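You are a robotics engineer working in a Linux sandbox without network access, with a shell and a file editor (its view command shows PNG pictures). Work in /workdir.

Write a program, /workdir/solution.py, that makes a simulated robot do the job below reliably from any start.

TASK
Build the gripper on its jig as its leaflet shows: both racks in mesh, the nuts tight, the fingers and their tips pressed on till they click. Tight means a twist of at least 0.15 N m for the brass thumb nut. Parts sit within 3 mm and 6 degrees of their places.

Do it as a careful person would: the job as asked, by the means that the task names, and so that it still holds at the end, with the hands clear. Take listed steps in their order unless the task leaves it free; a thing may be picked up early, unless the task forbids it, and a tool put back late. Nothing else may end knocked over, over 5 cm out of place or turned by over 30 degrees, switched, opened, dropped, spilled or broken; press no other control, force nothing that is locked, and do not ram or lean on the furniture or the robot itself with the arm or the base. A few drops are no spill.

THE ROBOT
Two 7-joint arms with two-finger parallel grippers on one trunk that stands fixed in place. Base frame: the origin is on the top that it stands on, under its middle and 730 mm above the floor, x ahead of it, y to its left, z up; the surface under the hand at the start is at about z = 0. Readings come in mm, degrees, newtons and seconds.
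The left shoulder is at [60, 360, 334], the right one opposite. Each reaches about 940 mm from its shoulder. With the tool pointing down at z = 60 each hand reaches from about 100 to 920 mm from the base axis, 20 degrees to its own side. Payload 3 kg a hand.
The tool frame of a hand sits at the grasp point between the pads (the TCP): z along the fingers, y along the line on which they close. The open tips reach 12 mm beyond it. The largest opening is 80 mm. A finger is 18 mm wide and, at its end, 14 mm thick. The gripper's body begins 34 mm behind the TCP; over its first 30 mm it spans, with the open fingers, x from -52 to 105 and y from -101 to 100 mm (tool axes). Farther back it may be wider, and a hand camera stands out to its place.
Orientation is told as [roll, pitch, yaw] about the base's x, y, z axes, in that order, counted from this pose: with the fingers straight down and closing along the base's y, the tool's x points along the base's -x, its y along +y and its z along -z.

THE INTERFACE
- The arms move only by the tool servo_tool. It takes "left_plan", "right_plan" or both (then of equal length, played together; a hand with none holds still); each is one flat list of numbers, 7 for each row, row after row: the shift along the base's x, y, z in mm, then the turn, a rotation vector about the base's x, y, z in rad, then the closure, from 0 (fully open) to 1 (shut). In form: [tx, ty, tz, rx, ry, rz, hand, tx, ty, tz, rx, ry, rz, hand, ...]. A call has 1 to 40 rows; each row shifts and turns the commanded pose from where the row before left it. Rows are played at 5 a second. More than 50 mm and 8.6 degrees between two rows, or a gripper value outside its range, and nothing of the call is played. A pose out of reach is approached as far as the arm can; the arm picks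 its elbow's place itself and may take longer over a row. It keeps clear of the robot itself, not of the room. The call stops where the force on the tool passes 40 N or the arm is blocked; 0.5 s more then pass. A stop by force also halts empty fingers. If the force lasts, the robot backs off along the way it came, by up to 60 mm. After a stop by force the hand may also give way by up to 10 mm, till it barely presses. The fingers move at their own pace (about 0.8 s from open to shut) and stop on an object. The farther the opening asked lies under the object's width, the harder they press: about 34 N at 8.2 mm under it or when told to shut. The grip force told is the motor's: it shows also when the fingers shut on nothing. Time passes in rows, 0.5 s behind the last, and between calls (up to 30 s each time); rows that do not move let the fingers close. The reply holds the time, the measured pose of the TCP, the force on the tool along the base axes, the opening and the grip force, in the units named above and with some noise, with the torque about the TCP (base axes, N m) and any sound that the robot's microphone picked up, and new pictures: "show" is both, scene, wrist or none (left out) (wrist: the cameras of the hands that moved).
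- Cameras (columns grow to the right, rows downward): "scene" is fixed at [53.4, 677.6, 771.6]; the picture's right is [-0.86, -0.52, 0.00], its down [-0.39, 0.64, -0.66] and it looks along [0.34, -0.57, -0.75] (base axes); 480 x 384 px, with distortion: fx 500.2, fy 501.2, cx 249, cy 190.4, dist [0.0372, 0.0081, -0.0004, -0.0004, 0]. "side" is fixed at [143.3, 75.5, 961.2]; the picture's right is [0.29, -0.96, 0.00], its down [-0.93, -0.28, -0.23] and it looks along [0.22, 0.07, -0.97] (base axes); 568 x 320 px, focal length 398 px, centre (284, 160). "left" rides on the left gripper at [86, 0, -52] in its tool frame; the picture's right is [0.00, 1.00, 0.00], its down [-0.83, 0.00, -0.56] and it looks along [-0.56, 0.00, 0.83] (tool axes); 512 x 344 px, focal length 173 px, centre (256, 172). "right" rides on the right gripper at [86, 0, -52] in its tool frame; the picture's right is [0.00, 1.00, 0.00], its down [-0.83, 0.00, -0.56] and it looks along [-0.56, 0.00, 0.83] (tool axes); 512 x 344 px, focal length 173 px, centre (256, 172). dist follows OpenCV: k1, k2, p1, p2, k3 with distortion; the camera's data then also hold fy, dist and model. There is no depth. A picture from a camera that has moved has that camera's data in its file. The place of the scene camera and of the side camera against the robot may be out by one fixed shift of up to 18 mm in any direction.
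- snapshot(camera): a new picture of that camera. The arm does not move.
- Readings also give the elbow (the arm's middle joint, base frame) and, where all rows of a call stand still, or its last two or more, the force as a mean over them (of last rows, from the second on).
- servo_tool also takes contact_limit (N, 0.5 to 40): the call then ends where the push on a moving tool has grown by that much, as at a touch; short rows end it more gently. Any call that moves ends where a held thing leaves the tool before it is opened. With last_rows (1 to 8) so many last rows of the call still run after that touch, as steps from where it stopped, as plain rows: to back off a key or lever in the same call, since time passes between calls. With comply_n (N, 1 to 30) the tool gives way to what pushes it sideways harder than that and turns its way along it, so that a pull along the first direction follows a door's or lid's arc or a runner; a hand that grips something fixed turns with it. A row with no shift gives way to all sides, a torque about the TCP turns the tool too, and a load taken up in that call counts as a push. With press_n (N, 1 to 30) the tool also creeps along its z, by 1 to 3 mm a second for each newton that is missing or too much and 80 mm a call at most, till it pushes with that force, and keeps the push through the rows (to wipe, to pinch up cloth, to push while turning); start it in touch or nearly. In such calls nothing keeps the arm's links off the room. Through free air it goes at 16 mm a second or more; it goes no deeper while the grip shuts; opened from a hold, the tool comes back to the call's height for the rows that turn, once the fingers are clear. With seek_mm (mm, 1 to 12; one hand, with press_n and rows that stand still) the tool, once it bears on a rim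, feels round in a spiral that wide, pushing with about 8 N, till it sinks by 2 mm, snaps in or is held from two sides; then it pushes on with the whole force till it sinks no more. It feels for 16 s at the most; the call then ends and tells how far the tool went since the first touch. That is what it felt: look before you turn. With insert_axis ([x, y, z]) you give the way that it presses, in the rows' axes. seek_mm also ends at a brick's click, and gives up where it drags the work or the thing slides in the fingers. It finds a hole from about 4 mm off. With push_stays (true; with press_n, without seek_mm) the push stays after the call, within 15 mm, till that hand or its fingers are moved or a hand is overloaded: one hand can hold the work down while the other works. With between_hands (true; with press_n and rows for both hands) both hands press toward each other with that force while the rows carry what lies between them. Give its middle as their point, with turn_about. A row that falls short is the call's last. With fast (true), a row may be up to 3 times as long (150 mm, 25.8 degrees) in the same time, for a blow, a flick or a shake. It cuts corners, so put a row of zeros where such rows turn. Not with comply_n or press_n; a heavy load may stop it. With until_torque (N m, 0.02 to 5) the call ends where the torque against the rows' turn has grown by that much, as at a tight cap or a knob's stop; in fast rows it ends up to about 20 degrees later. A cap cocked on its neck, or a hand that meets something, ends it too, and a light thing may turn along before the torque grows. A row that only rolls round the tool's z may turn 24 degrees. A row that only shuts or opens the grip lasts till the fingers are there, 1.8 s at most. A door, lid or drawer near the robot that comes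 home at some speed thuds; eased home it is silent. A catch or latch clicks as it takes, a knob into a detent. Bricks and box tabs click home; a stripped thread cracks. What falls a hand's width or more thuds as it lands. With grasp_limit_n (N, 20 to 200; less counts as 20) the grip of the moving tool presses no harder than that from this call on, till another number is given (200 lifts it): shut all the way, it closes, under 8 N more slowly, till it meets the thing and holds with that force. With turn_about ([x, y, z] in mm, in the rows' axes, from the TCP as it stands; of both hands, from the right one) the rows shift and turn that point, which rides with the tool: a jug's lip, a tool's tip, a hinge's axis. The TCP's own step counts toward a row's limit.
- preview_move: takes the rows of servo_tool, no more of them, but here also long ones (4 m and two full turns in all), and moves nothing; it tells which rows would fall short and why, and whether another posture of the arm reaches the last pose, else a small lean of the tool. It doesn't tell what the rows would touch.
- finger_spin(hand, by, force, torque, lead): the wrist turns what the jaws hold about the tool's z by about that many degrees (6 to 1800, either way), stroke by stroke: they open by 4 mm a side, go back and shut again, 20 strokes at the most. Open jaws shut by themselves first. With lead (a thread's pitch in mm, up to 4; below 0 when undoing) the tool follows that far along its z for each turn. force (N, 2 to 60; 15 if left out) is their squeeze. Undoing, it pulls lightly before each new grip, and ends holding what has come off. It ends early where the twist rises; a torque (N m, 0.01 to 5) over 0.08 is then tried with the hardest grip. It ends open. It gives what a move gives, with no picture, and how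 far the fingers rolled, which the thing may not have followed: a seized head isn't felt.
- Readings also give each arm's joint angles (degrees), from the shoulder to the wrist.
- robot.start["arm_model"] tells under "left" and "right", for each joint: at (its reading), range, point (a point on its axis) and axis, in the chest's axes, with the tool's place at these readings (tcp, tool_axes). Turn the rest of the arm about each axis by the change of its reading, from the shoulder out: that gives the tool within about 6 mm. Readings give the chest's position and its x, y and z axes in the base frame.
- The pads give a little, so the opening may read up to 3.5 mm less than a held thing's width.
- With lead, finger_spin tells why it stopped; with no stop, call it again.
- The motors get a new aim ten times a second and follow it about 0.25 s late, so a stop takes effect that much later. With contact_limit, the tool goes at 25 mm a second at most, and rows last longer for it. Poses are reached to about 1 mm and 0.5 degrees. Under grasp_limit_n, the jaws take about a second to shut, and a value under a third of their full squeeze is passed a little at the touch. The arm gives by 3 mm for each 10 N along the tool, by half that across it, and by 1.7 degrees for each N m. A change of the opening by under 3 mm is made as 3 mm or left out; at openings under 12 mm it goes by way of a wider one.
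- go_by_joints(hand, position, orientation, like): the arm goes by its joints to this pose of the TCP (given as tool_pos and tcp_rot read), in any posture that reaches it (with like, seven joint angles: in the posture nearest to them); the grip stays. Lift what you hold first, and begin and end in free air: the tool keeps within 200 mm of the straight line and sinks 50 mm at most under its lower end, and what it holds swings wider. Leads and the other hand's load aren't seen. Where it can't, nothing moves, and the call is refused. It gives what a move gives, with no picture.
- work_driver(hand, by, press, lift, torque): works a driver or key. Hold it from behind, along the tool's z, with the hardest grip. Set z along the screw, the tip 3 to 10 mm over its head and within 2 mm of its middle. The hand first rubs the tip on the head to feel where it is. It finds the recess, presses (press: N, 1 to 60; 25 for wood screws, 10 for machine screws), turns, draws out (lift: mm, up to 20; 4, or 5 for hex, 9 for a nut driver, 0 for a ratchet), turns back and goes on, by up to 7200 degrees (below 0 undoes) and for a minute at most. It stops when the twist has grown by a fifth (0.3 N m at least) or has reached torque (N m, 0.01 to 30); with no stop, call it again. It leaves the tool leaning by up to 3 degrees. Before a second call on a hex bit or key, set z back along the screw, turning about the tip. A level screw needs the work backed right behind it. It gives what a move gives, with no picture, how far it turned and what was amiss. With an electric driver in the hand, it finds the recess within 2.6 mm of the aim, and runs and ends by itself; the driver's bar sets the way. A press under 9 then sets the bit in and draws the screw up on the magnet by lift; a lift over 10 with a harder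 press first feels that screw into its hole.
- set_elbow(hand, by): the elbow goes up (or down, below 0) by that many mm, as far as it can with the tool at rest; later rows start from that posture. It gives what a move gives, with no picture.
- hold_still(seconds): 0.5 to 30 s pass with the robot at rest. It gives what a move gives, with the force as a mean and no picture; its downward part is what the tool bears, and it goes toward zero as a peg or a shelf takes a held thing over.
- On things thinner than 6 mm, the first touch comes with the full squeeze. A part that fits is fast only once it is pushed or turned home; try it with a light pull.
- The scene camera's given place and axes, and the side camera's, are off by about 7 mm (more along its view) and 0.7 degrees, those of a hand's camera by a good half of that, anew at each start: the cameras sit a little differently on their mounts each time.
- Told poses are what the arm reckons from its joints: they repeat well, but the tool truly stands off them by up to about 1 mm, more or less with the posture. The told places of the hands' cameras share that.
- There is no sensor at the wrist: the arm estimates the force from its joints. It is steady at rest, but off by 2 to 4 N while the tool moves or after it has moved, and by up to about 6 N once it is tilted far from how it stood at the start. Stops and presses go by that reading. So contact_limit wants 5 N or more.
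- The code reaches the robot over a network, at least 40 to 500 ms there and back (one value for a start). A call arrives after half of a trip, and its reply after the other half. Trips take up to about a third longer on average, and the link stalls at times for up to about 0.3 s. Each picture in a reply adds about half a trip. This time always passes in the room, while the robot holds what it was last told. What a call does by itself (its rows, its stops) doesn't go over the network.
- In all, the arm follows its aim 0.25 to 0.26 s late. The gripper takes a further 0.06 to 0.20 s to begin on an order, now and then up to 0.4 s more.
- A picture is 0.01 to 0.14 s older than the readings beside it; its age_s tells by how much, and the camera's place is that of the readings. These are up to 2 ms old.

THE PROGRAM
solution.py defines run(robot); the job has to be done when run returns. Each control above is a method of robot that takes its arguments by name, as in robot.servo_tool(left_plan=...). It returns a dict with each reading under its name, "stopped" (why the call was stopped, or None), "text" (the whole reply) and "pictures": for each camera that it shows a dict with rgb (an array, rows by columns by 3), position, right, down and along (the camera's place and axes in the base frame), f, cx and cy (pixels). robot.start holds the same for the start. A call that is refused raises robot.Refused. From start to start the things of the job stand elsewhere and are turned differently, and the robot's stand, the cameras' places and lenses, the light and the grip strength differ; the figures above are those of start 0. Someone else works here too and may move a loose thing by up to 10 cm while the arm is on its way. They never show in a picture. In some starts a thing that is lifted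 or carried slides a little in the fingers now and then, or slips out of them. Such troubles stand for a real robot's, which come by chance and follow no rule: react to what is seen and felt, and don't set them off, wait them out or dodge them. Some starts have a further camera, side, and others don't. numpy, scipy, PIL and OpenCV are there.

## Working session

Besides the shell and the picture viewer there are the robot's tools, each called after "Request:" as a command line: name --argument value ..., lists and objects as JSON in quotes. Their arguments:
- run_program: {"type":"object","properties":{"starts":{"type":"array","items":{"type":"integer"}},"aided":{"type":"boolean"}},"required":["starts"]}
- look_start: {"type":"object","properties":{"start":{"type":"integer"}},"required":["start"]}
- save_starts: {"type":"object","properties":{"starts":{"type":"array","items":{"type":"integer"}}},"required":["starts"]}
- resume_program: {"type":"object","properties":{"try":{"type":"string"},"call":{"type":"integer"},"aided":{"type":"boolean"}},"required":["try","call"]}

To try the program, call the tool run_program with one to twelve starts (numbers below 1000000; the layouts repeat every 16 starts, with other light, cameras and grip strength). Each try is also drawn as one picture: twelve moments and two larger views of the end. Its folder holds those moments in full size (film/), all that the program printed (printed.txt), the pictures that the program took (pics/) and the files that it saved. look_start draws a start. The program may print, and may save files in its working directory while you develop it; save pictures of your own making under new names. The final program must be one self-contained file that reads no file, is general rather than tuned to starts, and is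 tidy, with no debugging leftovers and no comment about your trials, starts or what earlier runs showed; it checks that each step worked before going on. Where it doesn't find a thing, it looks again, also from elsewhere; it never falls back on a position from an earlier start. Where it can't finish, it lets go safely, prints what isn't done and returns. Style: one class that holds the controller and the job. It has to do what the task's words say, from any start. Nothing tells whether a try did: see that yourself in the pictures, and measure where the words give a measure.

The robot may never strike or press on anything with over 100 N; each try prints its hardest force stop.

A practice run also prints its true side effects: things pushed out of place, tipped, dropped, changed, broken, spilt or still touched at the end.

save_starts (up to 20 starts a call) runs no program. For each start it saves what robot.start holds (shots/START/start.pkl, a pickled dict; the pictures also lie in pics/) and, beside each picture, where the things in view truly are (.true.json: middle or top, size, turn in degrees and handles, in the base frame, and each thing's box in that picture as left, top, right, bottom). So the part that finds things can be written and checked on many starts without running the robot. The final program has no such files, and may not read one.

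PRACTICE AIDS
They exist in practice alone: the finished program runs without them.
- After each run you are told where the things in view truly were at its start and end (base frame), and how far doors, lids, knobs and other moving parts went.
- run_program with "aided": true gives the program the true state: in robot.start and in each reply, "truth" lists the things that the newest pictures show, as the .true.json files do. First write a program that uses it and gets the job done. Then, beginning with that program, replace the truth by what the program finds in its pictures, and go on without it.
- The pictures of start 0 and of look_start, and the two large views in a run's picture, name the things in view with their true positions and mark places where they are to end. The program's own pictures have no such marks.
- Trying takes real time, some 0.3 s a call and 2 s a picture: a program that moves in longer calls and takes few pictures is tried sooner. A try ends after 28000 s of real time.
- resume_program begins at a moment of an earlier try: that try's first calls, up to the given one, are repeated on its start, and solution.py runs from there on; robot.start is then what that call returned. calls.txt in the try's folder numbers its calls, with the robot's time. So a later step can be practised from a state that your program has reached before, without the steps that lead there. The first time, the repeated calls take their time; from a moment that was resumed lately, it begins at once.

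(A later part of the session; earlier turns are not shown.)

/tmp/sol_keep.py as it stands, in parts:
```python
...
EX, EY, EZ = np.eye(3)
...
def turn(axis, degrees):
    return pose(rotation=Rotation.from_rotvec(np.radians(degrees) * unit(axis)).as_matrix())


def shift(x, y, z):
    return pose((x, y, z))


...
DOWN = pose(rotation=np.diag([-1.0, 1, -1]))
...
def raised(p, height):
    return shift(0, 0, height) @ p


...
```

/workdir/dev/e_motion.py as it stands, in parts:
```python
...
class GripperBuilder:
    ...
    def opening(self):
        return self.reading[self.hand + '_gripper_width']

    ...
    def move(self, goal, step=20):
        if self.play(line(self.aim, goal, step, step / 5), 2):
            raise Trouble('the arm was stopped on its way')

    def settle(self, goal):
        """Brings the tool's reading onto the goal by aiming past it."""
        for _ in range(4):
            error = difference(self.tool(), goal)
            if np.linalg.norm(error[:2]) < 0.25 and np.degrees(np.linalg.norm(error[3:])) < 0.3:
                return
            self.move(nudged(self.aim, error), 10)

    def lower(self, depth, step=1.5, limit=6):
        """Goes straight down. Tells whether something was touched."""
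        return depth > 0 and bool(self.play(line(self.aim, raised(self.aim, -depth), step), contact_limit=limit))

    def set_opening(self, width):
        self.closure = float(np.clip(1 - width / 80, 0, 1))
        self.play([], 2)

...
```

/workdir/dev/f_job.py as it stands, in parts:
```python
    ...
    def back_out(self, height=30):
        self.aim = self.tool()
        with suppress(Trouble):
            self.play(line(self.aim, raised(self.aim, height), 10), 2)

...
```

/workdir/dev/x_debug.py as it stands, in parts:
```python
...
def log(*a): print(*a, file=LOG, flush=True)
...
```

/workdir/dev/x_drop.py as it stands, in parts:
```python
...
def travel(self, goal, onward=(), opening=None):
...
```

```bash
cd /workdir/dev; cat x_resume.py y1.py build.sh; tail -12 ../runs/024_start51/calls.txt | cut -c1-200; awk '/DONE second nut/{f=1} f' ../runs/024_start54/log.txt | grep -vE "shade|preview" | cut -c1-210 | head -120
```

```text
import zlib, base64
def run(robot):
    S = pickle.loads(zlib.decompress(base64.b64decode(BLOB)))
    B = G(SimpleNamespace(start=S['start'])); spy = Spy(robot); spy.B = B; B.robot = spy
    B.reading = robot.hold_still(seconds=0.5); B.hand = S['hand']; B.aim = B.tool(); B.closure = 1 - B.opening() / 80
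    B.ground, B.mat, B.mounts = S['ground'], S['mat'], S['mounts']
    names = iter(step[0] for step in B.steps)
    for k, p, built in S['things']:
        if k == 'jig': B.built['jig'] = SimpleNamespace(body=JIG, pose=p); B.jig_as_seen = {h: p for h in SIDES}; continue
        part = next(x for x in B.loose if x.kind.name == k and x.pose is None); part.pose = p
        if built: B.built[next(names)] = B.loose.pop([x is part for x in B.loose].index(True))
    if S['done']:
        part = max(B.loose, key=lambda x: x.pose[2, 3] if x.pose is not None else -1); B.built[next(names)] = B.loose.pop([x is part for x in B.loose].index(True))
    if S['held']:
        part = next(x for x in B.loose if x.kind.name == S['held'][0] and x.pose is None); B.closure = 1.0
        B.held = SimpleNamespace(part=part, pose=S['held'][1], width=S['opening'] + 0.7, opening=S['opening'], source=None, down=EZ)
    try: experiment(B)
    except Exception: log(traceback.format_exc()); print(traceback.format_exc()[-500:])
def mom(B): return B.reading[B.hand + '_moment'][2]
def nut(B):
    B.robot.snapshot(camera=B.hand); t = min((t for t in B.robot.truth if 'nut' in t['name']), key=lambda t: np.linalg.norm(t['centre'] - B.tool()[:3, 3])); return t['yaw']
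def stroke(B, start, step, total=240, **k):
    B.set_opening(0); y = [nut(B)]
    path = [start @ turn(EZ, step * (i + 1)) for i in range(int(total / abs(step)))]
    r = B.play(path, **k); y.append(nut(B)); F = B.reading[B.hand + '_ft_force']
    B.set_opening(30); y.append(nut(B)); B.play(path[::-1][::int(23.9 / step)] + [start], 1); y.append(nut(B))
    log('stroke', step, k, r, y, F)
def experiment(B):
    place = B.built['jig'].pose @ shift(0, 33, 81)
    if np.linalg.norm(place[:2, 3] - B.tool()[:2, 3]) > 20: place = B.built['jig'].pose @ shift(0, -33, 81)
    base = B.aim; log(B.reading['text'])
    B.sink(place, 3, 1.2)
    z0 = B.tool()[2, 3] - B.height_over(place); B.held = None
    for i in range(15):
        s = shift(0, 0, z0 + max(1.5, 6 - i * .5) - base[2, 3]) @ base
        B.play([s @ turn(EZ, 20 * (7 - j)) for j in range(8)] if i else [s]); B.set_opening(0); B.play([s @ turn(EZ, 20 * (j + 1)) for j in range(7)]); B.set_opening(30)
    s = s @ turn(EZ, -80)
    B.move(s, 40); log(B.reading['text'])
    B.set_opening(0)
    for i in range(16):
        a = B.aim; r = B.play([a @ turn(EZ, 5 * (j + 1)) for j in range(3)]); log('fine', nut(B), mom(B))
    B.set_opening(30); B.move(s, 40)
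    for step in (6, 6, 23.9, 23.9, 12, 12, 3, 3): stroke(B, s, step)
#!/bin/sh
cd /workdir/dev; cat a_geom.py b_parts.py c_vision.py c_search.py d_arm.py d_kinds.py "$@" > ../solution.py
1269 2326.8 s preview_move
1270 2327.4 s preview_move
1271 2329.0 s servo_tool
1272 2337.4 s servo_tool
1273 2337.8 s snapshot
1274 2338.5 s preview_move
1275 2341.0 s servo_tool
1276 2341.3 s snapshot
1277 2343.5 s preview_move
1278 2343.9 s preview_move
1279 2344.3 s preview_move
1280 2349.4 s servo_tool
DONE second nut #1321 t=1502.8 cpu=148
  refit finger v130 [ 0.4  0.8  1.1 -0.   0.  -0.3] 0.88 est-true [1.3 0.8 1.4] yaw -133.6/47.0 tilt 101.9/103
  take True 1  lean 34.0 w 17.2 spot [array([301., 281.])] #1341
  set_down [299. 262.  68.] #1349
  FLIPPED [60.8, 40.4, 15.3, 111.4, -119.0, 49.3, -35.6]
  refit finger v132 [-2.9 -1.5  0.4  0.   0.   0.4] 0.89 est-true [ 0.2 -0.   0.4] yaw 30.4/-150.0 tilt 0.0/0
  take True 1  lean 8.0 w 18.0 spot [] #1363
  held v134 [-0.3 -0.3 -0.3  0.2 -0.  -0. ] 0.79 0.37 est-true [0.1 1.  0.8] yaw -90.8/89.0 tilt 0.7/1
  assembly [ 0.1  0.   0.5 -0.3 -0.2 -0.2] seat [-0.2  0.   0.  -0.   0.1  0. ] 0.74
    sink (18, 3) False at [ 0.2 -0.6 18.1 -0.3  0.1 -0.4]
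  held v135 [ 0.1 -0.1  0.1  0.  -0.   0. ] 0.81 0.39 est-true [0.5 0.1 1.6] yaw -91.4/89.0 tilt 0.6/1
  assembly [ 0.2  0.1  0.5 -0.3 -0.2 -0.2] seat [-0.1 -0.   0.  -0.  -0.2  0. ] 0.76
    sink (10, 1.2) False at [-0.4  0.5 10.2  0.   0.2  0.1]
    sink (3, 2.5) False at [-0.1  0.3  3.2  0.   0.2  0.1]
    sink (-3.5, 1.2) True at [-0.2  0.7  2.   0.   0.2  0.1]
   #1381 28 z 134.0 F [-4.1, -5.9, 26.9] w 18.0 | heard: snap
    push (28,) at [-2.   1.3  0.1  0.5  0.1 -0.1]
  assembly [ 0.1  0.1  0.8 -0.2 -0.1 -0.1] seat [ 0.1  1.1 -0.   0.   0.1  0. ] 0.42
  confirm v136 [-0.4  0.3  0.1 -0.4 -3.2 -0.4] 0.88 est-true [0.6 1.  0. ] yaw -91.3/89.0 tilt 2.8/3
DONE first finger #1384 t=1598.5 cpu=155
  refit finger v138 [ 0.8  0.3 -0.   0.   0.   0.3] 0.75 est-true [ 0.2  1.2 -0.3] yaw -29.7/150.0 tilt 101.9/103
  take True 1  lean 50.0 w 17.2 spot [array([261., 201.])] #1398
  set_down [253. 218.  74.] #1404
  refit finger v140 [ 2.3  4.5  0.9 -0.   0.  -0. ] 0.83 est-true [-0.4 -0.1  0.9] yaw -120.0/60.0 tilt 0.0/0
  take True 1  lean 0.0 w 18.0 spot [] #1420
  held v142 [-0.5 -0.2 -0.9 -0.  -0.   0. ] 0.87 0.4 est-true [0.8 0.4 2. ] yaw 89.2/-91.0 tilt 0.3/0
  assembly [-0.4 -0.2  0.8 -0.1 -0.1 -0.2] seat [-0.3 -0.7 -0.   0.   0.3 -0. ] 0.75
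    sink (18, 3) False at [-0.6  0.5 18.1 -0.   0.2  0.2]
  held v143 [-0.  -0.  -0.1 -0.   0.   0. ] 0.83 0.38 est-true [0.8 1.  1.5] yaw 89.2/-91.0 tilt 0.2/0
  assembly [-0.4 -0.1  1.  -0.1 -0.1 -0.3] seat [-0.1 -0.1  0.   0.  -0.2  0. ] 0.67
    sink (10, 1.2) False at [-0.2 -0.2  9.7 -0.3  0.1  0.2]
    sink (3, 2.5) False at [-0.3  0.   2.8 -0.3  0.1  0.2]
    sink (-3.5, 1.2) True at [ 0.6 -0.3  1.8 -0.3 -0.   0.2]
   #1438 28 z 116.2 F [1.3, -6.1, 28.0] w 18.0 | heard: snap
    push (28,) at [ 2.2 -2.2 -0.1 -0.2 -0.5  0.3]
  assembly [ 0.6  0.4  1.   0.1 -0.5 -0.5] seat [-0.4 -4.1 -0.  -0.  -1.8  0. ] 0.24
  assembly [ 0.3  0.3  1.3  0.1 -0.6 -0.4] seat [ 0.2  1.3  0.  -0.  -0.4 -0. ] 0.46
  confirm v145 [-0.4  3.7  0.2 -0.5  1.  -0.2] 0.52 est-true [-4.1  0.6  1.4] yaw 88.7/-91.0 tilt 2.1/1
DONE second finger #1445 t=1684.2 cpu=163
  study tip v150 est-true [-0.6  0.1  1.6] yaw -78.8/121.0 tilt 90.0/90
  refit tip v152 [ 1.1 -0.8 -0.4 -0.  -0.  -0.9] 0.68 est-true [ 0.4 -0.7  1.2] yaw -47.4/121.0 tilt 90.0/90
PRINT Trying again: the tip lies otherwise than thought. v152 agreed 0.68
  refit tip v154 [-0.1  0.1 -0.2 -0.  -0.   0.3] 0.76 est-true [ 0.3 -0.6  1. ] yaw -38.6/121.0 tilt 90.0/90
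  take True 1  lean 30.0 w 23.6 spot [] #1485
  held v156 [ 0.1  0.3  0.2 -0.1  0.1  0.1] 0.6 0.49 est-true [ 0.3 -1.   0.6] yaw 88.0/-92.0 tilt 3.4/3
  assembly [-0.3 -0.7  0.4 -0.3  0.2  0.1] seat [-0.3 -1.   0.   0.4 -1.2 -0.1] 0.7
    sink (22, 3) False at [ 1.5 -0.5 22.3 -0.2 -0.1 -0.1]
  held v157 [-0.   0.1 -0.  -0.   0.   0. ] 0.64 0.39 est-true [ 0.4 -1.5  0.5] yaw 88.6/-91.0 tilt 3.9/4
  assembly [ 0.  -0.7  0.5 -0.4  0.1  0.2] seat [-0.  -0.3  0.  -0.3 -0.2  0.1] 0.64
    sink (14, 1.2) True at [ 0.5 -1.  17.8 -0.1 -0.   0.3]
   #1501 8 3 z 156.0 F [-0.5, -1.4, -4.0] w 24.6 | the right tool went since the first touch: [-0.8, -0.6, -6.5] stopped in row 10: it sank and bears again, or is held from two sides
    push (8,) at [-0.4  0.  11.1 -0.  -0.   0.3]
   #1502 28 z 146.6 F [-6.9, -5.0, 28.4] w 24.6 | heard: snap
    push (28,) at [ 0.2 -0.   1.8 -0.4 -1.   0.7]
  assembly [ 0.  -0.8  0.4 -0.5  0.1  0. ] seat [ 0.1  0.6  0.  -0.   0.2  0.2] 0.61
  confirm v158 [-0.   1.2  0.   0.8  0.   0.1] 0.66 est-true [ 0.5  0.8 -1.6] yaw -90.9/-90.0 tilt 3.7/4
DONE first tip #1505 t=1770.7 cpu=167
  FLIPPED [5.1, 17.7, 43.3, 135.3, 119.0, 30.2, 19.1]
  study tip v163 est-true [-0.6  0.6 -0.1] yaw 23.5/-124.0 tilt 90.0/90
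  refit tip v165 [ 0.3 -0.1  0.2 -0.  -0.   0.7] 0.82 est-true [-0.5  0.5  0.2] yaw 0.6/-124.0 tilt 90.0/90
  take True 0  lean 30.0 w 23.6 spot [] #1540
  held v167 [-0.  -0.  -0.1 -0.   0.   0. ] 0.41 0.33 est-true [0.1 0.7 0.4] yaw -90.9/90.0 tilt 1.8/2
  assembly [-0.1  2.   2.3  0.2  0.2  0.1] seat [-0.3  0.3 -0.   0.2 -1.3 -0.1] 0.6
    sink (22, 3) False at [ 0.5  0.6 21.5 -0.2 -0.1  0.3]
  held v168 [ 0.1 -0.2  0.1  0.   0.  -0. ] 0.41 0.4 est-true [0.2 1.1 0.6] yaw -90.4/90.0 tilt 2.4/3
  assembly [0.1 1.8 1.9 0.1 0.1 0.2] seat [-0.1 -0.1 -0.  -0.2  0.  -0.1] 0.5
    sink (14, 1.2) False at [ 0.4  1.2 14.4  0.2 -0.1 -0.1]
    sink (3, 2.5) True at [ 0.4  1.5 14.3  0.2 -0.1 -0. ]
   #1557 8 3 z 158.1 F [-0.6, -1.0, 6.3] w 24.6 | the left tool went since the first touch: [4.3, -1.5, -0.3] stopped in row 10: it sank and bears again, or is held from two sides
    push (8,) at [ 1.9  6.2 13.4  0.4  0.1 -0.5]
   #1558 12 4 z 151.4 F [-0.5, -3.6, 10.6] w 24.6 | the left tool went since the first touch: [-1.9, -0.5, -6.4]
    push (12,) at [ 1.9  4.5  6.9  0.3 -0.1  1.5]
   #1559 28 z 147.7 F [1.6, -3.5, 24.4] w 24.6 | 
    push (28,) at [1.9 5.1 3.1 0.4 0.  1.4]
   #1560 30 z 145.4 F [0.8, -4.2, 28.1] w 24.6 | 
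    push (30,) at [ 2.3  5.3  0.8  0.2 -0.1  1.4]
  held v170 [-0.6 -0.  -0.8  0.   0.1 -0. ] 0.7 0.37 est-true [ 0.2  2.4 -0.1] yaw -90.4/90.0 tilt 3.1/5
  assembly [-0.5  1.4  1.   0.   0.2 -0.1] seat [-0.1 -2.6  0.   0.  -1.5 -0. ] 0.44
    sink (22, 3) False at [-0.4 -1.6 22.1 -0.   0.2  0.1]
  held v171 [-0.   0.1 -0.1  0.   0.1 -0. ] 0.72 0.55 est-true [ 0.4  2.5 -1.1] yaw -90.9/89.0 tilt 4.0/5
  assembly [-0.3  1.6  1.   0.1  0.1 -0.2] seat [ 0.   0.1 -0.  -0.1 -0.2 -0.1] 0.47
    sink (14, 1.2) True at [ 0.2 -0.3 14.9  0.3  0.2  0.2]
   #1577 8 3 z 157.5 F [-2.7, -6.0, 9.9] w 24.6 | the left tool went since the first touch: [-0.4, 0.7, -1.0]
    push (8,) at [-0.7 -0.5 13.7  0.4 -0.4 -0.3]
   #1578 12 4 z 114.5 F [-1.1, -1.3, 4.1] w 24.6 | the left tool went since the first touch: [5.2, 8.7, -42.8] stopped in row 10: it sank and bears again, or is held from two sides
    push (12,) at [-11.3   1.6 -30.7  -2.    6.7   0.5]
   #1579 28 z 103.1 F [-2.8, 1.3, 14.9] w 24.6 | 
    push (28,) at [-12.7   1.8 -42.   -2.3   6.3   0.4]
   #1580 30 z 95.7 F [-1.3, -3.2, 6.5] w 24.6 | stopped in row 10: the force on the tool passed its limit at 42 N (the readings are from after the stop)
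    push (30,) at [-11.5   1.5 -49.4  -2.8   6.3   0.2]
  set_down [180.  81.  58.] #1588
  lose tip [176.  91.   9.] from jig [-221.  -36.]
PRINT Trying again: a tip is not where it was. v173 agreed 0.28
  rest tip [180.  81.   1.] [-0. -0.  1.] est-true [ 0.4 -0.5  0.6] yaw 120.1/120.0 tilt 0.0/0
find_again missing [] v180 #1619
  study tip v184 est-true [0.1 0.2 1. ] yaw 120.1/120.0 tilt 0.0/0
  refit tip v186 [ 0.3 -0.5  0.8 -0.  -0.  -0.1] 0.76 est-true [ 0.4 -0.3  1.8] yaw 120.0/120.0 tilt 0.0/0
  take True 0  lean 23.0 w 23.8 spot [] #1648
  held v188 [-0.2  0.1 -0.2 -0.  -0.   0. ] 0.49 0.5 est-true [-0.7 -0.9  2. ] yaw 88.8/89.0 tilt 4.4/4
  assembly [ 0.2 -0.6  0.7  0.  -0.  -0.1] seat [ 1.3  2.9  0.1 -0.7  1.1  0. ] 0.22
    sink (22, 3) False at [-2.5  2.5 22.6  0.1  0.2  0.3]
  held v189 [ 0.1  0.1  0.1 -0.1 -0.   0.1] 0.56 0.49 est-true [ 0.3 -0.4  2. ] yaw 89.2/89.0 tilt 3.5/3
  assembly [ 0.2 -0.5  0.4 -0.   0.1 -0. ] seat [ 1.3 -2.8  0.1  0.2 -0.5  0.2] 0.25
    sink (14, 1.2) False at [ 0.1  0.6 13.6 -0.   0.1 -0. ]
    sink (3, 2.5) False at [ 0.3 -0.2  2.6 -0.1  0.1 -0.1]
    sink (-3.5, 1.2) False at [ 0.8 -0.5 -3.3 -0.   0.1 -0. ]
  held v191 [-0.   0.   0.  -0.  -0.1  0. ] 0.65 0.33 est-true [-0.4 -0.1  1.2] yaw -91.0/-91.0 tilt 4.0/4
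  assembly [-0.1 -0.1  0.9 -0.4 -0.  -0.1] seat [-0.5  0.   0.  -0.5  2.1 -0.7] 0.38
    sink (22, 3) False at [-0.5 -1.2 22.1  0.3 -0.3  0. ]
  held v192 [-0.1 -0.  -0.2 -0.  -0.1  0. ] 0.73 0.33 est-true [-0.8  0.8  1.6] yaw -91.5/-91.0 tilt 2.8/3
  assembly [-0.1  0.   0.5 -0.4  0.  -0.1] seat [-0.7 -0.   0.   0.2  1.4 -0.4] 0.41
    sink (14, 1.2) False at [-0.8 -0.4 13.8  0.2 -0.2 -0.1]
    sink (3, 2.5) False at [-0.6 -0.4  2.8  0.2 -0.3 -0.1]
    sink (-3.5, 1.2) False at [-1.1 -0.5 -3.2  0.2 -0.2 -0.1]
  held v194 [ 0.  -0.   0.1  0.1 -0.  -0.1] 0.58 0.49 est-true [0.3 0.1 1.1] yaw 88.1/88.0 tilt 1.9/2
  assembly [ 0.4 -0.6  1.  -0.   0.  -0. ] seat [ 1.8 -2.4  0.   1.3 -0.4  0.1] 0.3
    sink (22, 3) False at [ 0.1  0.3 22.1  0.2  0.2 -0.3]
  held v195 [-0.  -0.  -0.1  0.1 -0.  -0. ] 0.53 0.29 est-true [ 0.4 -0.7  1.6] yaw 88.1/88.0 tilt 0.5/0
  assembly [ 0.5 -0.7  0.5  0.   0.1 -0. ] seat [ 0.8 -0.2  0.   0.  -0.8  0.2] 0.34
    sink (14, 1.2) False at [ 0.5  0.2 14.3 -0.5 -0.1  0.1]
```

```bash
cd /workdir/dev; cat > y3.py <<'EOF'
def jaws(B, tag):
    B.robot.snapshot(camera=B.hand)
    log(tag, B.reading['clock'], [(t['name'][-4:], t['centre'], t['tilt']) for t in B.robot.truth if t['name'] in ('toothed rack', 'gripper finger', 'rubber fingertip')])
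def experiment(B):
    places = B.places(); jig = B.built['jig'].pose
    for side, over in (('first', 0), ('first', 1.5), ('second', 0), ('first', 3)):
        for a in (0, 180):
            tool = places[side + ' tip'] @ shift(0, 0, 15) @ turn(EZ, a) @ DOWN
            if B.travel(raised(tool, 30), [tool], 40):
                B.settle(raised(tool, 30)); jaws(B, 'before')
                log('lower', B.lower(30, 3))
                B.set_opening(23); log(B.reading[B.hand + '_ft_force'], B.opening()); jaws(B, 'pinched')
                if over:
                    B.move(shift(*over * places[side + ' tip'][:3, 1]) @ B.aim, 1); log(B.reading[B.hand + '_ft_force']); jaws(B, 'over')
                    B.move(shift(*-over * places[side + ' tip'][:3, 1]) @ B.aim, 1); jaws(B, 'back')
                B.set_opening(40); jaws(B, 'open')
                B.back_out()
                for i in range(4):
                    B.reading = B.robot.hold_still(seconds=30); jaws(B, 'wait')
                break
EOF
python3 mkres.py 024_start51 186 y3.py; sed -n 1270,1276p ../runs/024_start51/calls.txt; cd ..; grep -h -B1 "push (" runs/02[1-4]*/log.txt | grep -c snap;  grep -h "push (30" runs/0*/log.txt | wc -l
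```

```text
1270 2327.4 s preview_move
1271 2329.0 s servo_tool
1272 2337.4 s servo_tool
1273 2337.8 s snapshot
1274 2338.5 s preview_move
1275 2341.0 s servo_tool
1276 2341.3 s snapshot
26
11
```

Request:
resume_program --try "024_start51" --call 1276 --aided true

```text
start 51: the program ran to its end; ended at 2932 s after 92 calls; force stops 0; side effects: none; picture: runs/025_start51/film.png
truly, at the start (base frame, mm): gear motor middle [441.0, 263.0, 32.0], turned 42.0 degrees; motor housing middle [464.0, 335.0, 18.0], turned 68.0 degrees; rack guide middle [224.0, 318.0, 7.0], turned -157.0 degrees; brass pinion middle [474.0, 188.0, 12.0], turned -123.0 degrees; slotted cover middle [482.0, -45.0, 15.0], turned -90.0 degrees; toothed rack middle [209.0, 50.0, 16.0], turned -41.0 degrees; toothed rack middle [241.0, -143.0, 16.0], turned 152.0 degrees; brass thumb nut middle [376.0, 308.0, 8.0], turned -80.0 degrees; gripper finger middle [323.0, -96.0, 6.0], turned 53.0 degrees; rubber fingertip middle [235.0, 118.0, 8.0], turned 90.0 degrees; brass thumb nut middle [433.0, -182.0, 8.0], turned 68.0 degrees; gripper finger middle [328.0, 60.0, 6.0], turned -67.0 degrees; rubber fingertip middle [232.0, -37.0, 8.0], turned -83.0 degrees; gripper leaflet middle [646.0, 125.0, 133.0], turned -90.0 degrees; idler wheel middle [487.0, -280.0, 6.0], turned -90.0 degrees; can motor middle [507.0, -360.0, 20.0], turned -90.0 degrees
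truly, at the end (base frame, mm): gear motor middle [397.0, 125.0, 52.0], turned 12.0 degrees; motor housing middle [396.0, 124.0, 43.0], turned -90.0 degrees; rack guide middle [397.0, 125.0, 68.0], turned -89.0 degrees; brass pinion middle [397.0, 125.0, 77.0], turned -163.0 degrees; slotted cover middle [396.0, 125.0, 78.0], turned -89.0 degrees; toothed rack middle [383.0, 140.0, 81.0], turned -89.0 degrees; toothed rack middle [410.0, 109.0, 81.0], turned 91.0 degrees; brass thumb nut middle [364.0, 125.0, 89.0], turned 29.0 degrees; gripper finger middle [401.0, 89.0, 115.0], turned 91.0 degrees; rubber fingertip middle [397.0, 156.0, 142.0], turned 91.0 degrees; brass thumb nut middle [430.0, 125.0, 89.0], turned 68.0 degrees; gripper finger middle [390.0, 160.0, 116.0], turned -89.0 degrees; rubber fingertip middle [392.0, 93.0, 141.0], turned -89.0 degrees; gripper leaflet middle [646.0, 125.0, 133.0], turned -90.0 degrees; turntable base middle [407.0, -545.0, 48.0], turned -90.0 degrees; black knurled nut middle [257.0, -540.0, 8.0], turned -90.0 degrees
```

```bash
cd /workdir; cat runs/025*/log.txt | sed "s/'//g; s/\.0//g" | cut -c1-260
```

```text
before 2358.8 [(rack, [383, 140, 81], 0), (rack, [411, 109, 81], 4), (nger, [401, 88, 115], 4), (rtip, [396, 156, 142], 2), (nger, [390, 161, 116], 0), (rtip, [393, 93, 141], 4)]
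lower False
[0.4, 0, 0.7] 25.2
pinched 2363.9 [(rack, [383, 140, 81], 0), (rack, [411, 109, 81], 1), (nger, [403, 88, 116], 1), (rtip, [397, 156, 142], 2), (nger, [390, 160, 116], 0), (rtip, [396, 93, 142], 2)]
open 2365.9 [(rack, [383, 140, 81], 0), (rack, [410, 109, 81], 4), (nger, [401, 89, 115], 4), (rtip, [397, 156, 142], 1), (nger, [390, 160, 116], 0), (rtip, [393, 93, 141], 4)]
   #14 30 z 174.5 F [0.6, -0.6, -0.4] w 40 | 
wait 2399.1 [(rack, [383, 140, 81], 0), (rack, [410, 109, 81], 4), (nger, [401, 89, 115], 4), (rtip, [397, 156, 142], 1), (nger, [390, 160, 116], 0), (rtip, [393, 93, 141], 4)]
   #16 30 z 174.5 F [0.6, -0.5, -0.4] w 40 | 
wait 2430.5 [(rack, [383, 140, 81], 0), (rack, [410, 109, 81], 4), (nger, [401, 89, 115], 4), (rtip, [397, 156, 142], 1), (nger, [390, 160, 116], 0), (rtip, [393, 93, 141], 4)]
   #18 30 z 174.5 F [0.7, -0.6, -0.4] w 40 | 
wait 2461.8 [(rack, [383, 140, 81], 0), (rack, [410, 109, 81], 4), (nger, [401, 89, 115], 4), (rtip, [397, 156, 142], 1), (nger, [390, 160, 116], 0), (rtip, [393, 93, 141], 4)]
   #20 30 z 174.5 F [0.8, -0.5, -0.4] w 40 | 
wait 2493.3 [(rack, [383, 140, 81], 0), (rack, [410, 109, 81], 4), (nger, [401, 89, 115], 4), (rtip, [397, 156, 142], 1), (nger, [390, 160, 116], 0), (rtip, [393, 93, 141], 4)]
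before 2502 [(rack, [383, 140, 81], 0), (rack, [410, 109, 81], 4), (nger, [401, 89, 115], 4), (rtip, [397, 156, 142], 1), (nger, [390, 160, 116], 0), (rtip, [393, 93, 141], 4)]
lower False
[1, 0.2, 1.2] 25.2
pinched 2506.8 [(rack, [383, 140, 81], 0), (rack, [411, 109, 81], 1), (nger, [403, 88, 116], 1), (rtip, [397, 156, 142], 1), (nger, [390, 160, 116], 0), (rtip, [396, 93, 142], 1)]
[0.6, 0.2, 1]
over 2509.1 [(rack, [383, 140, 81], 0), (rack, [411, 108, 81], 1), (nger, [404, 88, 116], 1), (rtip, [397, 156, 142], 1), (nger, [390, 160, 116], 0), (rtip, [397, 92, 142], 1)]
back 2511.3 [(rack, [383, 140, 81], 0), (rack, [411, 109, 81], 1), (nger, [403, 89, 116], 1), (rtip, [397, 156, 142], 1), (nger, [390, 160, 116], 0), (rtip, [396, 93, 142], 1)]
open 2513.3 [(rack, [383, 140, 81], 0), (rack, [410, 109, 81], 4), (nger, [401, 89, 115], 4), (rtip, [397, 156, 142], 1), (nger, [390, 160, 116], 0), (rtip, [392, 93, 141], 4)]
   #39 30 z 173.6 F [0.4, 0.5, 0.7] w 40 | 
wait 2546.6 [(rack, [383, 140, 81], 0), (rack, [410, 109, 81], 4), (nger, [401, 89, 115], 4), (rtip, [397, 156, 142], 1), (nger, [390, 160, 116], 0), (rtip, [392, 93, 141], 4)]
   #41 30 z 173.6 F [0.4, 0.5, 0.7] w 40 | 
wait 2578 [(rack, [383, 140, 81], 0), (rack, [410, 109, 81], 4), (nger, [401, 89, 115], 4), (rtip, [397, 156, 142], 1), (nger, [390, 160, 116], 0), (rtip, [392, 93, 141], 4)]
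   #43 30 z 173.6 F [0.5, 0.6, 0.8] w 40 | 
wait 2609.4 [(rack, [383, 140, 81], 0), (rack, [410, 109, 81], 4), (nger, [401, 89, 115], 4), (rtip, [397, 156, 142], 1), (nger, [390, 160, 116], 0), (rtip, [392, 93, 141], 4)]
   #45 30 z 173.6 F [0.4, 0.5, 0.7] w 40 | 
wait 2640.8 [(rack, [383, 140, 81], 0), (rack, [410, 109, 81], 4), (nger, [401, 89, 115], 4), (rtip, [397, 156, 142], 1), (nger, [390, 160, 116], 0), (rtip, [392, 93, 141], 4)]
before 2649.8 [(rack, [383, 140, 81], 0), (rack, [410, 109, 81], 4), (nger, [401, 89, 115], 4), (rtip, [397, 156, 142], 1), (nger, [390, 160, 116], 0), (rtip, [392, 93, 141], 4)]
lower False
[1.3, 1, 1.8] 24.8
pinched 2654.7 [(rack, [383, 140, 81], 1), (rack, [410, 109, 81], 4), (nger, [401, 89, 115], 4), (rtip, [395, 156, 142], 1), (nger, [389, 160, 116], 1), (rtip, [392, 93, 141], 4)]
open 2656.7 [(rack, [383, 140, 81], 0), (rack, [410, 109, 81], 4), (nger, [401, 89, 115], 4), (rtip, [397, 156, 142], 0), (nger, [390, 160, 116], 0), (rtip, [392, 93, 141], 4)]
   #60 30 z 174.3 F [0.9, 0.1, -0.2] w 40 | 
wait 2690 [(rack, [383, 140, 81], 0), (rack, [410, 109, 81], 4), (nger, [401, 89, 115], 4), (rtip, [397, 156, 142], 0), (nger, [390, 160, 116], 0), (rtip, [392, 93, 141], 4)]
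   #62 30 z 174.3 F [1, 0.1, -0.2] w 40 | 
wait 2721.4 [(rack, [383, 140, 81], 0), (rack, [410, 109, 81], 4), (nger, [401, 89, 115], 4), (rtip, [397, 156, 142], 0), (nger, [390, 160, 116], 0), (rtip, [392, 93, 141], 4)]
   #64 30 z 174.3 F [1, 0.2, -0.3] w 40 | 
wait 2752.8 [(rack, [383, 140, 81], 0), (rack, [410, 109, 81], 4), (nger, [401, 89, 115], 4), (rtip, [397, 156, 142], 0), (nger, [390, 160, 116], 0), (rtip, [392, 93, 141], 4)]
   #66 30 z 174.3 F [1, 0.1, -0.2] w 40 | 
wait 2784.2 [(rack, [383, 140, 81], 0), (rack, [410, 109, 81], 4), (nger, [401, 89, 115], 4), (rtip, [397, 156, 142], 0), (nger, [390, 160, 116], 0), (rtip, [392, 93, 141], 4)]
before 2791.7 [(rack, [383, 140, 81], 0), (rack, [410, 109, 81], 4), (nger, [401, 89, 115], 4), (rtip, [397, 156, 142], 0), (nger, [390, 160, 116], 0), (rtip, [392, 93, 141], 4)]
lower False
[0.9, 0.7, 2.2] 24.8
pinched 2796.6 [(rack, [383, 140, 81], 0), (rack, [411, 109, 81], 1), (nger, [404, 89, 116], 1), (rtip, [397, 156, 142], 0), (nger, [390, 160, 116], 0), (rtip, [397, 93, 142], 1)]
[-1.6, 0.9, 3.2]
over 2799 [(rack, [383, 140, 81], 0), (rack, [411, 110, 81], 1), (nger, [405, 89, 116], 1), (rtip, [397, 156, 142], 0), (nger, [390, 160, 116], 0), (rtip, [399, 93, 142], 0)]
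back 2801.4 [(rack, [383, 140, 81], 0), (rack, [411, 109, 81], 0), (nger, [404, 89, 116], 0), (rtip, [397, 156, 142], 0), (nger, [390, 160, 116], 0), (rtip, [397, 93, 142], 1)]
open 2803.4 [(rack, [383, 140, 81], 0), (rack, [410, 109, 81], 4), (nger, [401, 89, 115], 4), (rtip, [397, 156, 142], 0), (nger, [390, 160, 116], 0), (rtip, [392, 93, 141], 4)]
   #84 30 z 174.3 F [1, -0.7, -0.6] w 40 | 
wait 2836.7 [(rack, [383, 140, 81], 0), (rack, [410, 109, 81], 4), (nger, [401, 89, 115], 4), (rtip, [397, 156, 142], 0), (nger, [390, 160, 116], 0), (rtip, [392, 93, 141], 4)]
   #86 30 z 174.3 F [1.1, -0.7, -0.5] w 40 | 
wait 2868.2 [(rack, [383, 140, 81], 0), (rack, [410, 109, 81], 4), (nger, [401, 89, 115], 4), (rtip, [397, 156, 142], 0), (nger, [390, 160, 116], 0), (rtip, [392, 93, 141], 4)]
   #88 30 z 174.3 F [1, -0.8, -0.6] w 40 | 
wait 2899.6 [(rack, [383, 140, 81], 0), (rack, [410, 109, 81], 4), (nger, [401, 89, 115], 4), (rtip, [397, 156, 142], 0), (nger, [390, 160, 116], 0), (rtip, [392, 93, 141], 4)]
   #90 30 z 174.3 F [1, -0.8, -0.5] w 40 | 
wait 2931 [(rack, [383, 140, 81], 0), (rack, [410, 109, 81], 4), (nger, [401, 89, 115], 4), (rtip, [397, 156, 142], 0), (nger, [390, 160, 116], 0), (rtip, [392, 93, 141], 4)]
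```

```bash
cd /workdir/dev; sed -i "s/for side, over in (('first', 0), ('first', 1.5), ('second', 0), ('first', 3)):/for side, over in (('first', 3), ('second', 3), ('first', 5), ('second', 5)):/; s/for i in range(4):/for i in range(2):/; s/'rubber fingertip')\])/'rubber fingertip', 'slotted cover', 'rack guide')])/" y3.py; python3 mkres.py 024_start52 182 y3.py; sed -n 1280,1288p ../runs/024_start52/calls.txt
```

```text
1280 2273.4 s preview_move
1281 2274.8 s servo_tool
1282 2283.5 s servo_tool
1283 2283.8 s snapshot
1284 2284.5 s preview_move
1285 2287.6 s servo_tool
1286 2287.9 s snapshot
1287 2290.1 s preview_move
1288 2290.5 s preview_move
```

Request:
resume_program --try "024_start52" --call 1286 --aided true

```text
start 52: the program ran to its end; ended at 2637 s after 82 calls; force stops 1, the hardest at 40 N; side effects: none; picture: runs/026_start52/film.png
truly, at the start (base frame, mm): gear motor middle [386.0, 220.0, 32.0], turned 108.0 degrees; motor housing middle [237.0, 236.0, 18.0], turned -170.0 degrees; rack guide middle [109.0, 181.0, 7.0], turned -76.0 degrees; brass pinion middle [309.0, 244.0, 12.0], turned 149.0 degrees; slotted cover middle [432.0, -95.0, 15.0], turned -90.0 degrees; toothed rack middle [331.0, 337.0, 16.0], turned 176.0 degrees; toothed rack middle [442.0, 178.0, 16.0], turned 70.0 degrees; brass thumb nut middle [206.0, -162.0, 8.0], turned 157.0 degrees; gripper finger middle [226.0, 133.0, 6.0], turned -145.0 degrees; rubber fingertip middle [352.0, -182.0, 8.0], turned -32.0 degrees; brass thumb nut middle [434.0, -182.0, 8.0], turned 24.0 degrees; gripper finger middle [181.0, 11.0, 6.0], turned -139.0 degrees; rubber fingertip middle [217.0, -53.0, 8.0], turned 142.0 degrees; gripper leaflet middle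 [596.0, 75.0, 133.0], turned -90.0 degrees; idler wheel middle [437.0, -330.0, 6.0], turned -90.0 degrees
truly, at the end (base frame, mm): gear motor middle [347.0, 75.0, 52.0], turned 99.0 degrees; motor housing middle [346.0, 75.0, 44.0], turned -89.0 degrees; rack guide middle [346.0, 75.0, 68.0], turned -90.0 degrees; brass pinion middle [347.0, 75.0, 77.0], turned -20.0 degrees; slotted cover middle [346.0, 74.0, 78.0], turned -90.0 degrees; toothed rack middle [333.0, 91.0, 81.0], turned -90.0 degrees; toothed rack middle [359.0, 59.0, 81.0], turned 90.0 degrees; brass thumb nut middle [314.0, 75.0, 89.0], turned -113.0 degrees; gripper finger middle [350.0, 38.0, 116.0], turned 90.0 degrees; rubber fingertip middle [351.0, 107.0, 141.0], turned 90.0 degrees; brass thumb nut middle [380.0, 75.0, 89.0], turned 37.0 degrees; gripper finger middle [343.0, 111.0, 115.0], turned -90.0 degrees; rubber fingertip middle [343.0, 43.0, 141.0], turned -90.0 degrees; gripper leaflet middle [596.0, 75.0, 133.0], turned -90.0 degrees
```

```bash
cd /workdir; cat runs/026*/log.txt | sed "s/'//g; s/\.0//g" | grep -v "#" | cut -c1-290
```

```text
before 2305.2 [(uide, [346, 75, 68], 0), (over, [346, 74, 78], 0), (rack, [333, 91, 81], 4), (rack, [360, 59, 81], 4), (nger, [350, 39, 115], 4), (rtip, [351, 107, 141], 2), (nger, [343, 111, 115], 4), (rtip, [342, 43, 141], 3)]
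lower False
[2.1, -0.3, 0.9] 25.2
pinched 2310.3 [(uide, [346, 75, 68], 0), (over, [346, 74, 78], 0), (rack, [333, 91, 81], 4), (rack, [360, 59, 81], 1), (nger, [352, 38, 116], 1), (rtip, [351, 107, 141], 2), (nger, [343, 111, 115], 4), (rtip, [346, 43, 142], 1)]
[-0.5, 0.5, 1.5]
over 2312.7 [(uide, [346, 75, 68], 0), (over, [346, 74, 78], 0), (rack, [333, 91, 81], 4), (rack, [361, 59, 81], 1), (nger, [354, 39, 116], 1), (rtip, [351, 107, 141], 2), (nger, [343, 111, 115], 4), (rtip, [348, 43, 142], 0)]
back 2315.1 [(uide, [346, 75, 68], 0), (over, [346, 74, 78], 0), (rack, [333, 91, 81], 4), (rack, [360, 59, 81], 0), (nger, [352, 39, 116], 0), (rtip, [351, 107, 141], 2), (nger, [343, 111, 115], 4), (rtip, [346, 43, 142], 0)]
open 2317.1 [(uide, [346, 75, 68], 0), (over, [346, 74, 78], 0), (rack, [333, 91, 81], 4), (rack, [359, 59, 81], 3), (nger, [350, 39, 116], 3), (rtip, [351, 107, 141], 2), (nger, [343, 111, 115], 4), (rtip, [342, 43, 141], 4)]
wait 2350.3 [(uide, [346, 75, 68], 0), (over, [346, 74, 78], 0), (rack, [333, 91, 81], 4), (rack, [359, 59, 81], 3), (nger, [350, 39, 116], 3), (rtip, [351, 107, 141], 2), (nger, [343, 111, 115], 4), (rtip, [342, 43, 141], 4)]
wait 2381.8 [(uide, [346, 75, 68], 0), (over, [346, 74, 78], 0), (rack, [333, 91, 81], 4), (rack, [359, 59, 81], 3), (nger, [350, 39, 116], 3), (rtip, [351, 107, 141], 2), (nger, [343, 111, 115], 4), (rtip, [342, 43, 141], 4)]
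before 2391 [(uide, [346, 75, 68], 0), (over, [346, 74, 78], 0), (rack, [333, 91, 81], 4), (rack, [359, 59, 81], 3), (nger, [350, 39, 116], 3), (rtip, [351, 107, 141], 2), (nger, [343, 111, 115], 4), (rtip, [342, 43, 141], 4)]
lower False
[1, -1.1, 0.5] 25
pinched 2395.8 [(uide, [346, 75, 68], 0), (over, [346, 74, 78], 0), (rack, [332, 91, 81], 0), (rack, [359, 59, 81], 4), (nger, [350, 39, 115], 4), (rtip, [346, 107, 142], 1), (nger, [340, 112, 116], 1), (rtip, [342, 43, 141], 4)]
[3.9, -0.6, 2.3]
over 2398.2 [(uide, [346, 75, 68], 0), (over, [346, 74, 78], 0), (rack, [332, 91, 81], 2), (rack, [359, 59, 81], 4), (nger, [350, 39, 115], 4), (rtip, [344, 107, 142], 1), (nger, [338, 111, 116], 2), (rtip, [342, 43, 141], 4)]
back 2400.6 [(uide, [346, 75, 68], 0), (over, [346, 74, 78], 0), (rack, [333, 91, 81], 1), (rack, [359, 59, 81], 4), (nger, [350, 39, 115], 4), (rtip, [346, 107, 142], 1), (nger, [340, 112, 116], 1), (rtip, [342, 43, 141], 4)]
open 2402.6 [(uide, [346, 75, 68], 0), (over, [346, 74, 78], 0), (rack, [333, 91, 81], 4), (rack, [359, 59, 81], 4), (nger, [350, 39, 115], 4), (rtip, [351, 107, 141], 4), (nger, [343, 112, 115], 4), (rtip, [342, 43, 141], 4)]
wait 2435.9 [(uide, [346, 75, 68], 0), (over, [346, 74, 78], 0), (rack, [333, 91, 81], 4), (rack, [359, 59, 81], 4), (nger, [350, 39, 115], 4), (rtip, [351, 107, 141], 4), (nger, [343, 112, 115], 4), (rtip, [342, 43, 141], 4)]
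wait 2467.3 [(uide, [346, 75, 68], 0), (over, [346, 74, 78], 0), (rack, [333, 91, 81], 4), (rack, [359, 59, 81], 4), (nger, [350, 39, 115], 4), (rtip, [351, 107, 141], 4), (nger, [343, 112, 115], 4), (rtip, [342, 43, 141], 4)]
before 2472.3 [(uide, [346, 75, 68], 0), (over, [346, 74, 78], 0), (rack, [333, 91, 81], 4), (rack, [359, 59, 81], 4), (nger, [350, 39, 115], 4), (rtip, [351, 107, 141], 4), (nger, [343, 112, 115], 4), (rtip, [342, 43, 141], 4)]
lower False
[0.8, 0.1, 2.2] 25.2
pinched 2477.2 [(uide, [346, 75, 68], 0), (over, [346, 74, 78], 0), (rack, [333, 91, 81], 4), (rack, [360, 59, 81], 1), (nger, [352, 39, 116], 1), (rtip, [351, 107, 141], 4), (nger, [343, 112, 115], 4), (rtip, [346, 43, 142], 1)]
[-3.1, -0.7, 4.5]
over 2480 [(uide, [346, 75, 68], 0), (over, [346, 74, 78], 0), (rack, [333, 91, 81], 4), (rack, [361, 59, 81], 3), (nger, [355, 39, 116], 3), (rtip, [351, 107, 141], 4), (nger, [343, 112, 115], 4), (rtip, [350, 43, 143], 1)]
back 2482.8 [(uide, [346, 75, 68], 0), (over, [346, 74, 78], 0), (rack, [333, 91, 81], 4), (rack, [360, 59, 81], 0), (nger, [352, 39, 116], 0), (rtip, [351, 107, 141], 4), (nger, [343, 112, 115], 4), (rtip, [346, 43, 142], 1)]
open 2484.8 [(uide, [346, 75, 68], 0), (over, [346, 74, 78], 0), (rack, [333, 91, 81], 4), (rack, [359, 59, 81], 2), (nger, [351, 39, 116], 2), (rtip, [351, 107, 141], 4), (nger, [343, 112, 115], 4), (rtip, [344, 43, 142], 3)]
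wait 2518.1 [(uide, [346, 75, 68], 0), (over, [346, 74, 78], 0), (rack, [333, 91, 81], 4), (rack, [359, 59, 81], 2), (nger, [351, 39, 116], 2), (rtip, [351, 107, 141], 4), (nger, [343, 112, 115], 4), (rtip, [344, 43, 142], 3)]
wait 2549.5 [(uide, [346, 75, 68], 0), (over, [346, 74, 78], 0), (rack, [333, 91, 81], 4), (rack, [359, 59, 81], 2), (nger, [351, 39, 116], 2), (rtip, [351, 107, 141], 4), (nger, [343, 112, 115], 4), (rtip, [344, 43, 142], 3)]
before 2558.8 [(uide, [346, 75, 68], 0), (over, [346, 74, 78], 0), (rack, [333, 91, 81], 4), (rack, [359, 59, 81], 2), (nger, [351, 39, 116], 2), (rtip, [351, 107, 141], 4), (nger, [343, 112, 115], 4), (rtip, [344, 43, 142], 3)]
lower False
[2.5, -0.1, 0.9] 25.2
pinched 2563.8 [(uide, [346, 75, 68], 0), (over, [346, 74, 78], 0), (rack, [332, 91, 81], 0), (rack, [359, 59, 81], 2), (nger, [351, 39, 116], 2), (rtip, [346, 107, 142], 0), (nger, [340, 112, 116], 0), (rtip, [344, 43, 142], 3)]
[6.5, -0.5, 3.2]
over 2566.7 [(uide, [346, 75, 68], 0), (over, [346, 74, 78], 0), (rack, [332, 91, 81], 3), (rack, [359, 59, 81], 2), (nger, [351, 38, 116], 2), (rtip, [343, 107, 143], 1), (nger, [337, 111, 116], 3), (rtip, [343, 43, 142], 3)]
back 2569.4 [(uide, [346, 75, 68], 0), (over, [346, 74, 78], 0), (rack, [333, 91, 81], 1), (rack, [359, 59, 81], 3), (nger, [350, 38, 116], 3), (rtip, [346, 107, 142], 0), (nger, [340, 111, 116], 1), (rtip, [343, 43, 141], 3)]
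open 2571.4 [(uide, [346, 75, 68], 0), (over, [346, 74, 78], 0), (rack, [333, 91, 81], 4), (rack, [359, 59, 81], 3), (nger, [350, 38, 116], 3), (rtip, [351, 107, 141], 4), (nger, [343, 111, 115], 4), (rtip, [343, 43, 141], 3)]
wait 2604.7 [(uide, [346, 75, 68], 0), (over, [346, 74, 78], 0), (rack, [333, 91, 81], 4), (rack, [359, 59, 81], 3), (nger, [350, 38, 116], 3), (rtip, [351, 107, 141], 4), (nger, [343, 111, 115], 4), (rtip, [343, 43, 141], 3)]
wait 2636.1 [(uide, [346, 75, 68], 0), (over, [346, 74, 78], 0), (rack, [333, 91, 81], 4), (rack, [359, 59, 81], 3), (nger, [350, 38, 116], 3), (rtip, [351, 107, 141], 4), (nger, [343, 111, 115], 4), (rtip, [343, 43, 141], 3)]
```

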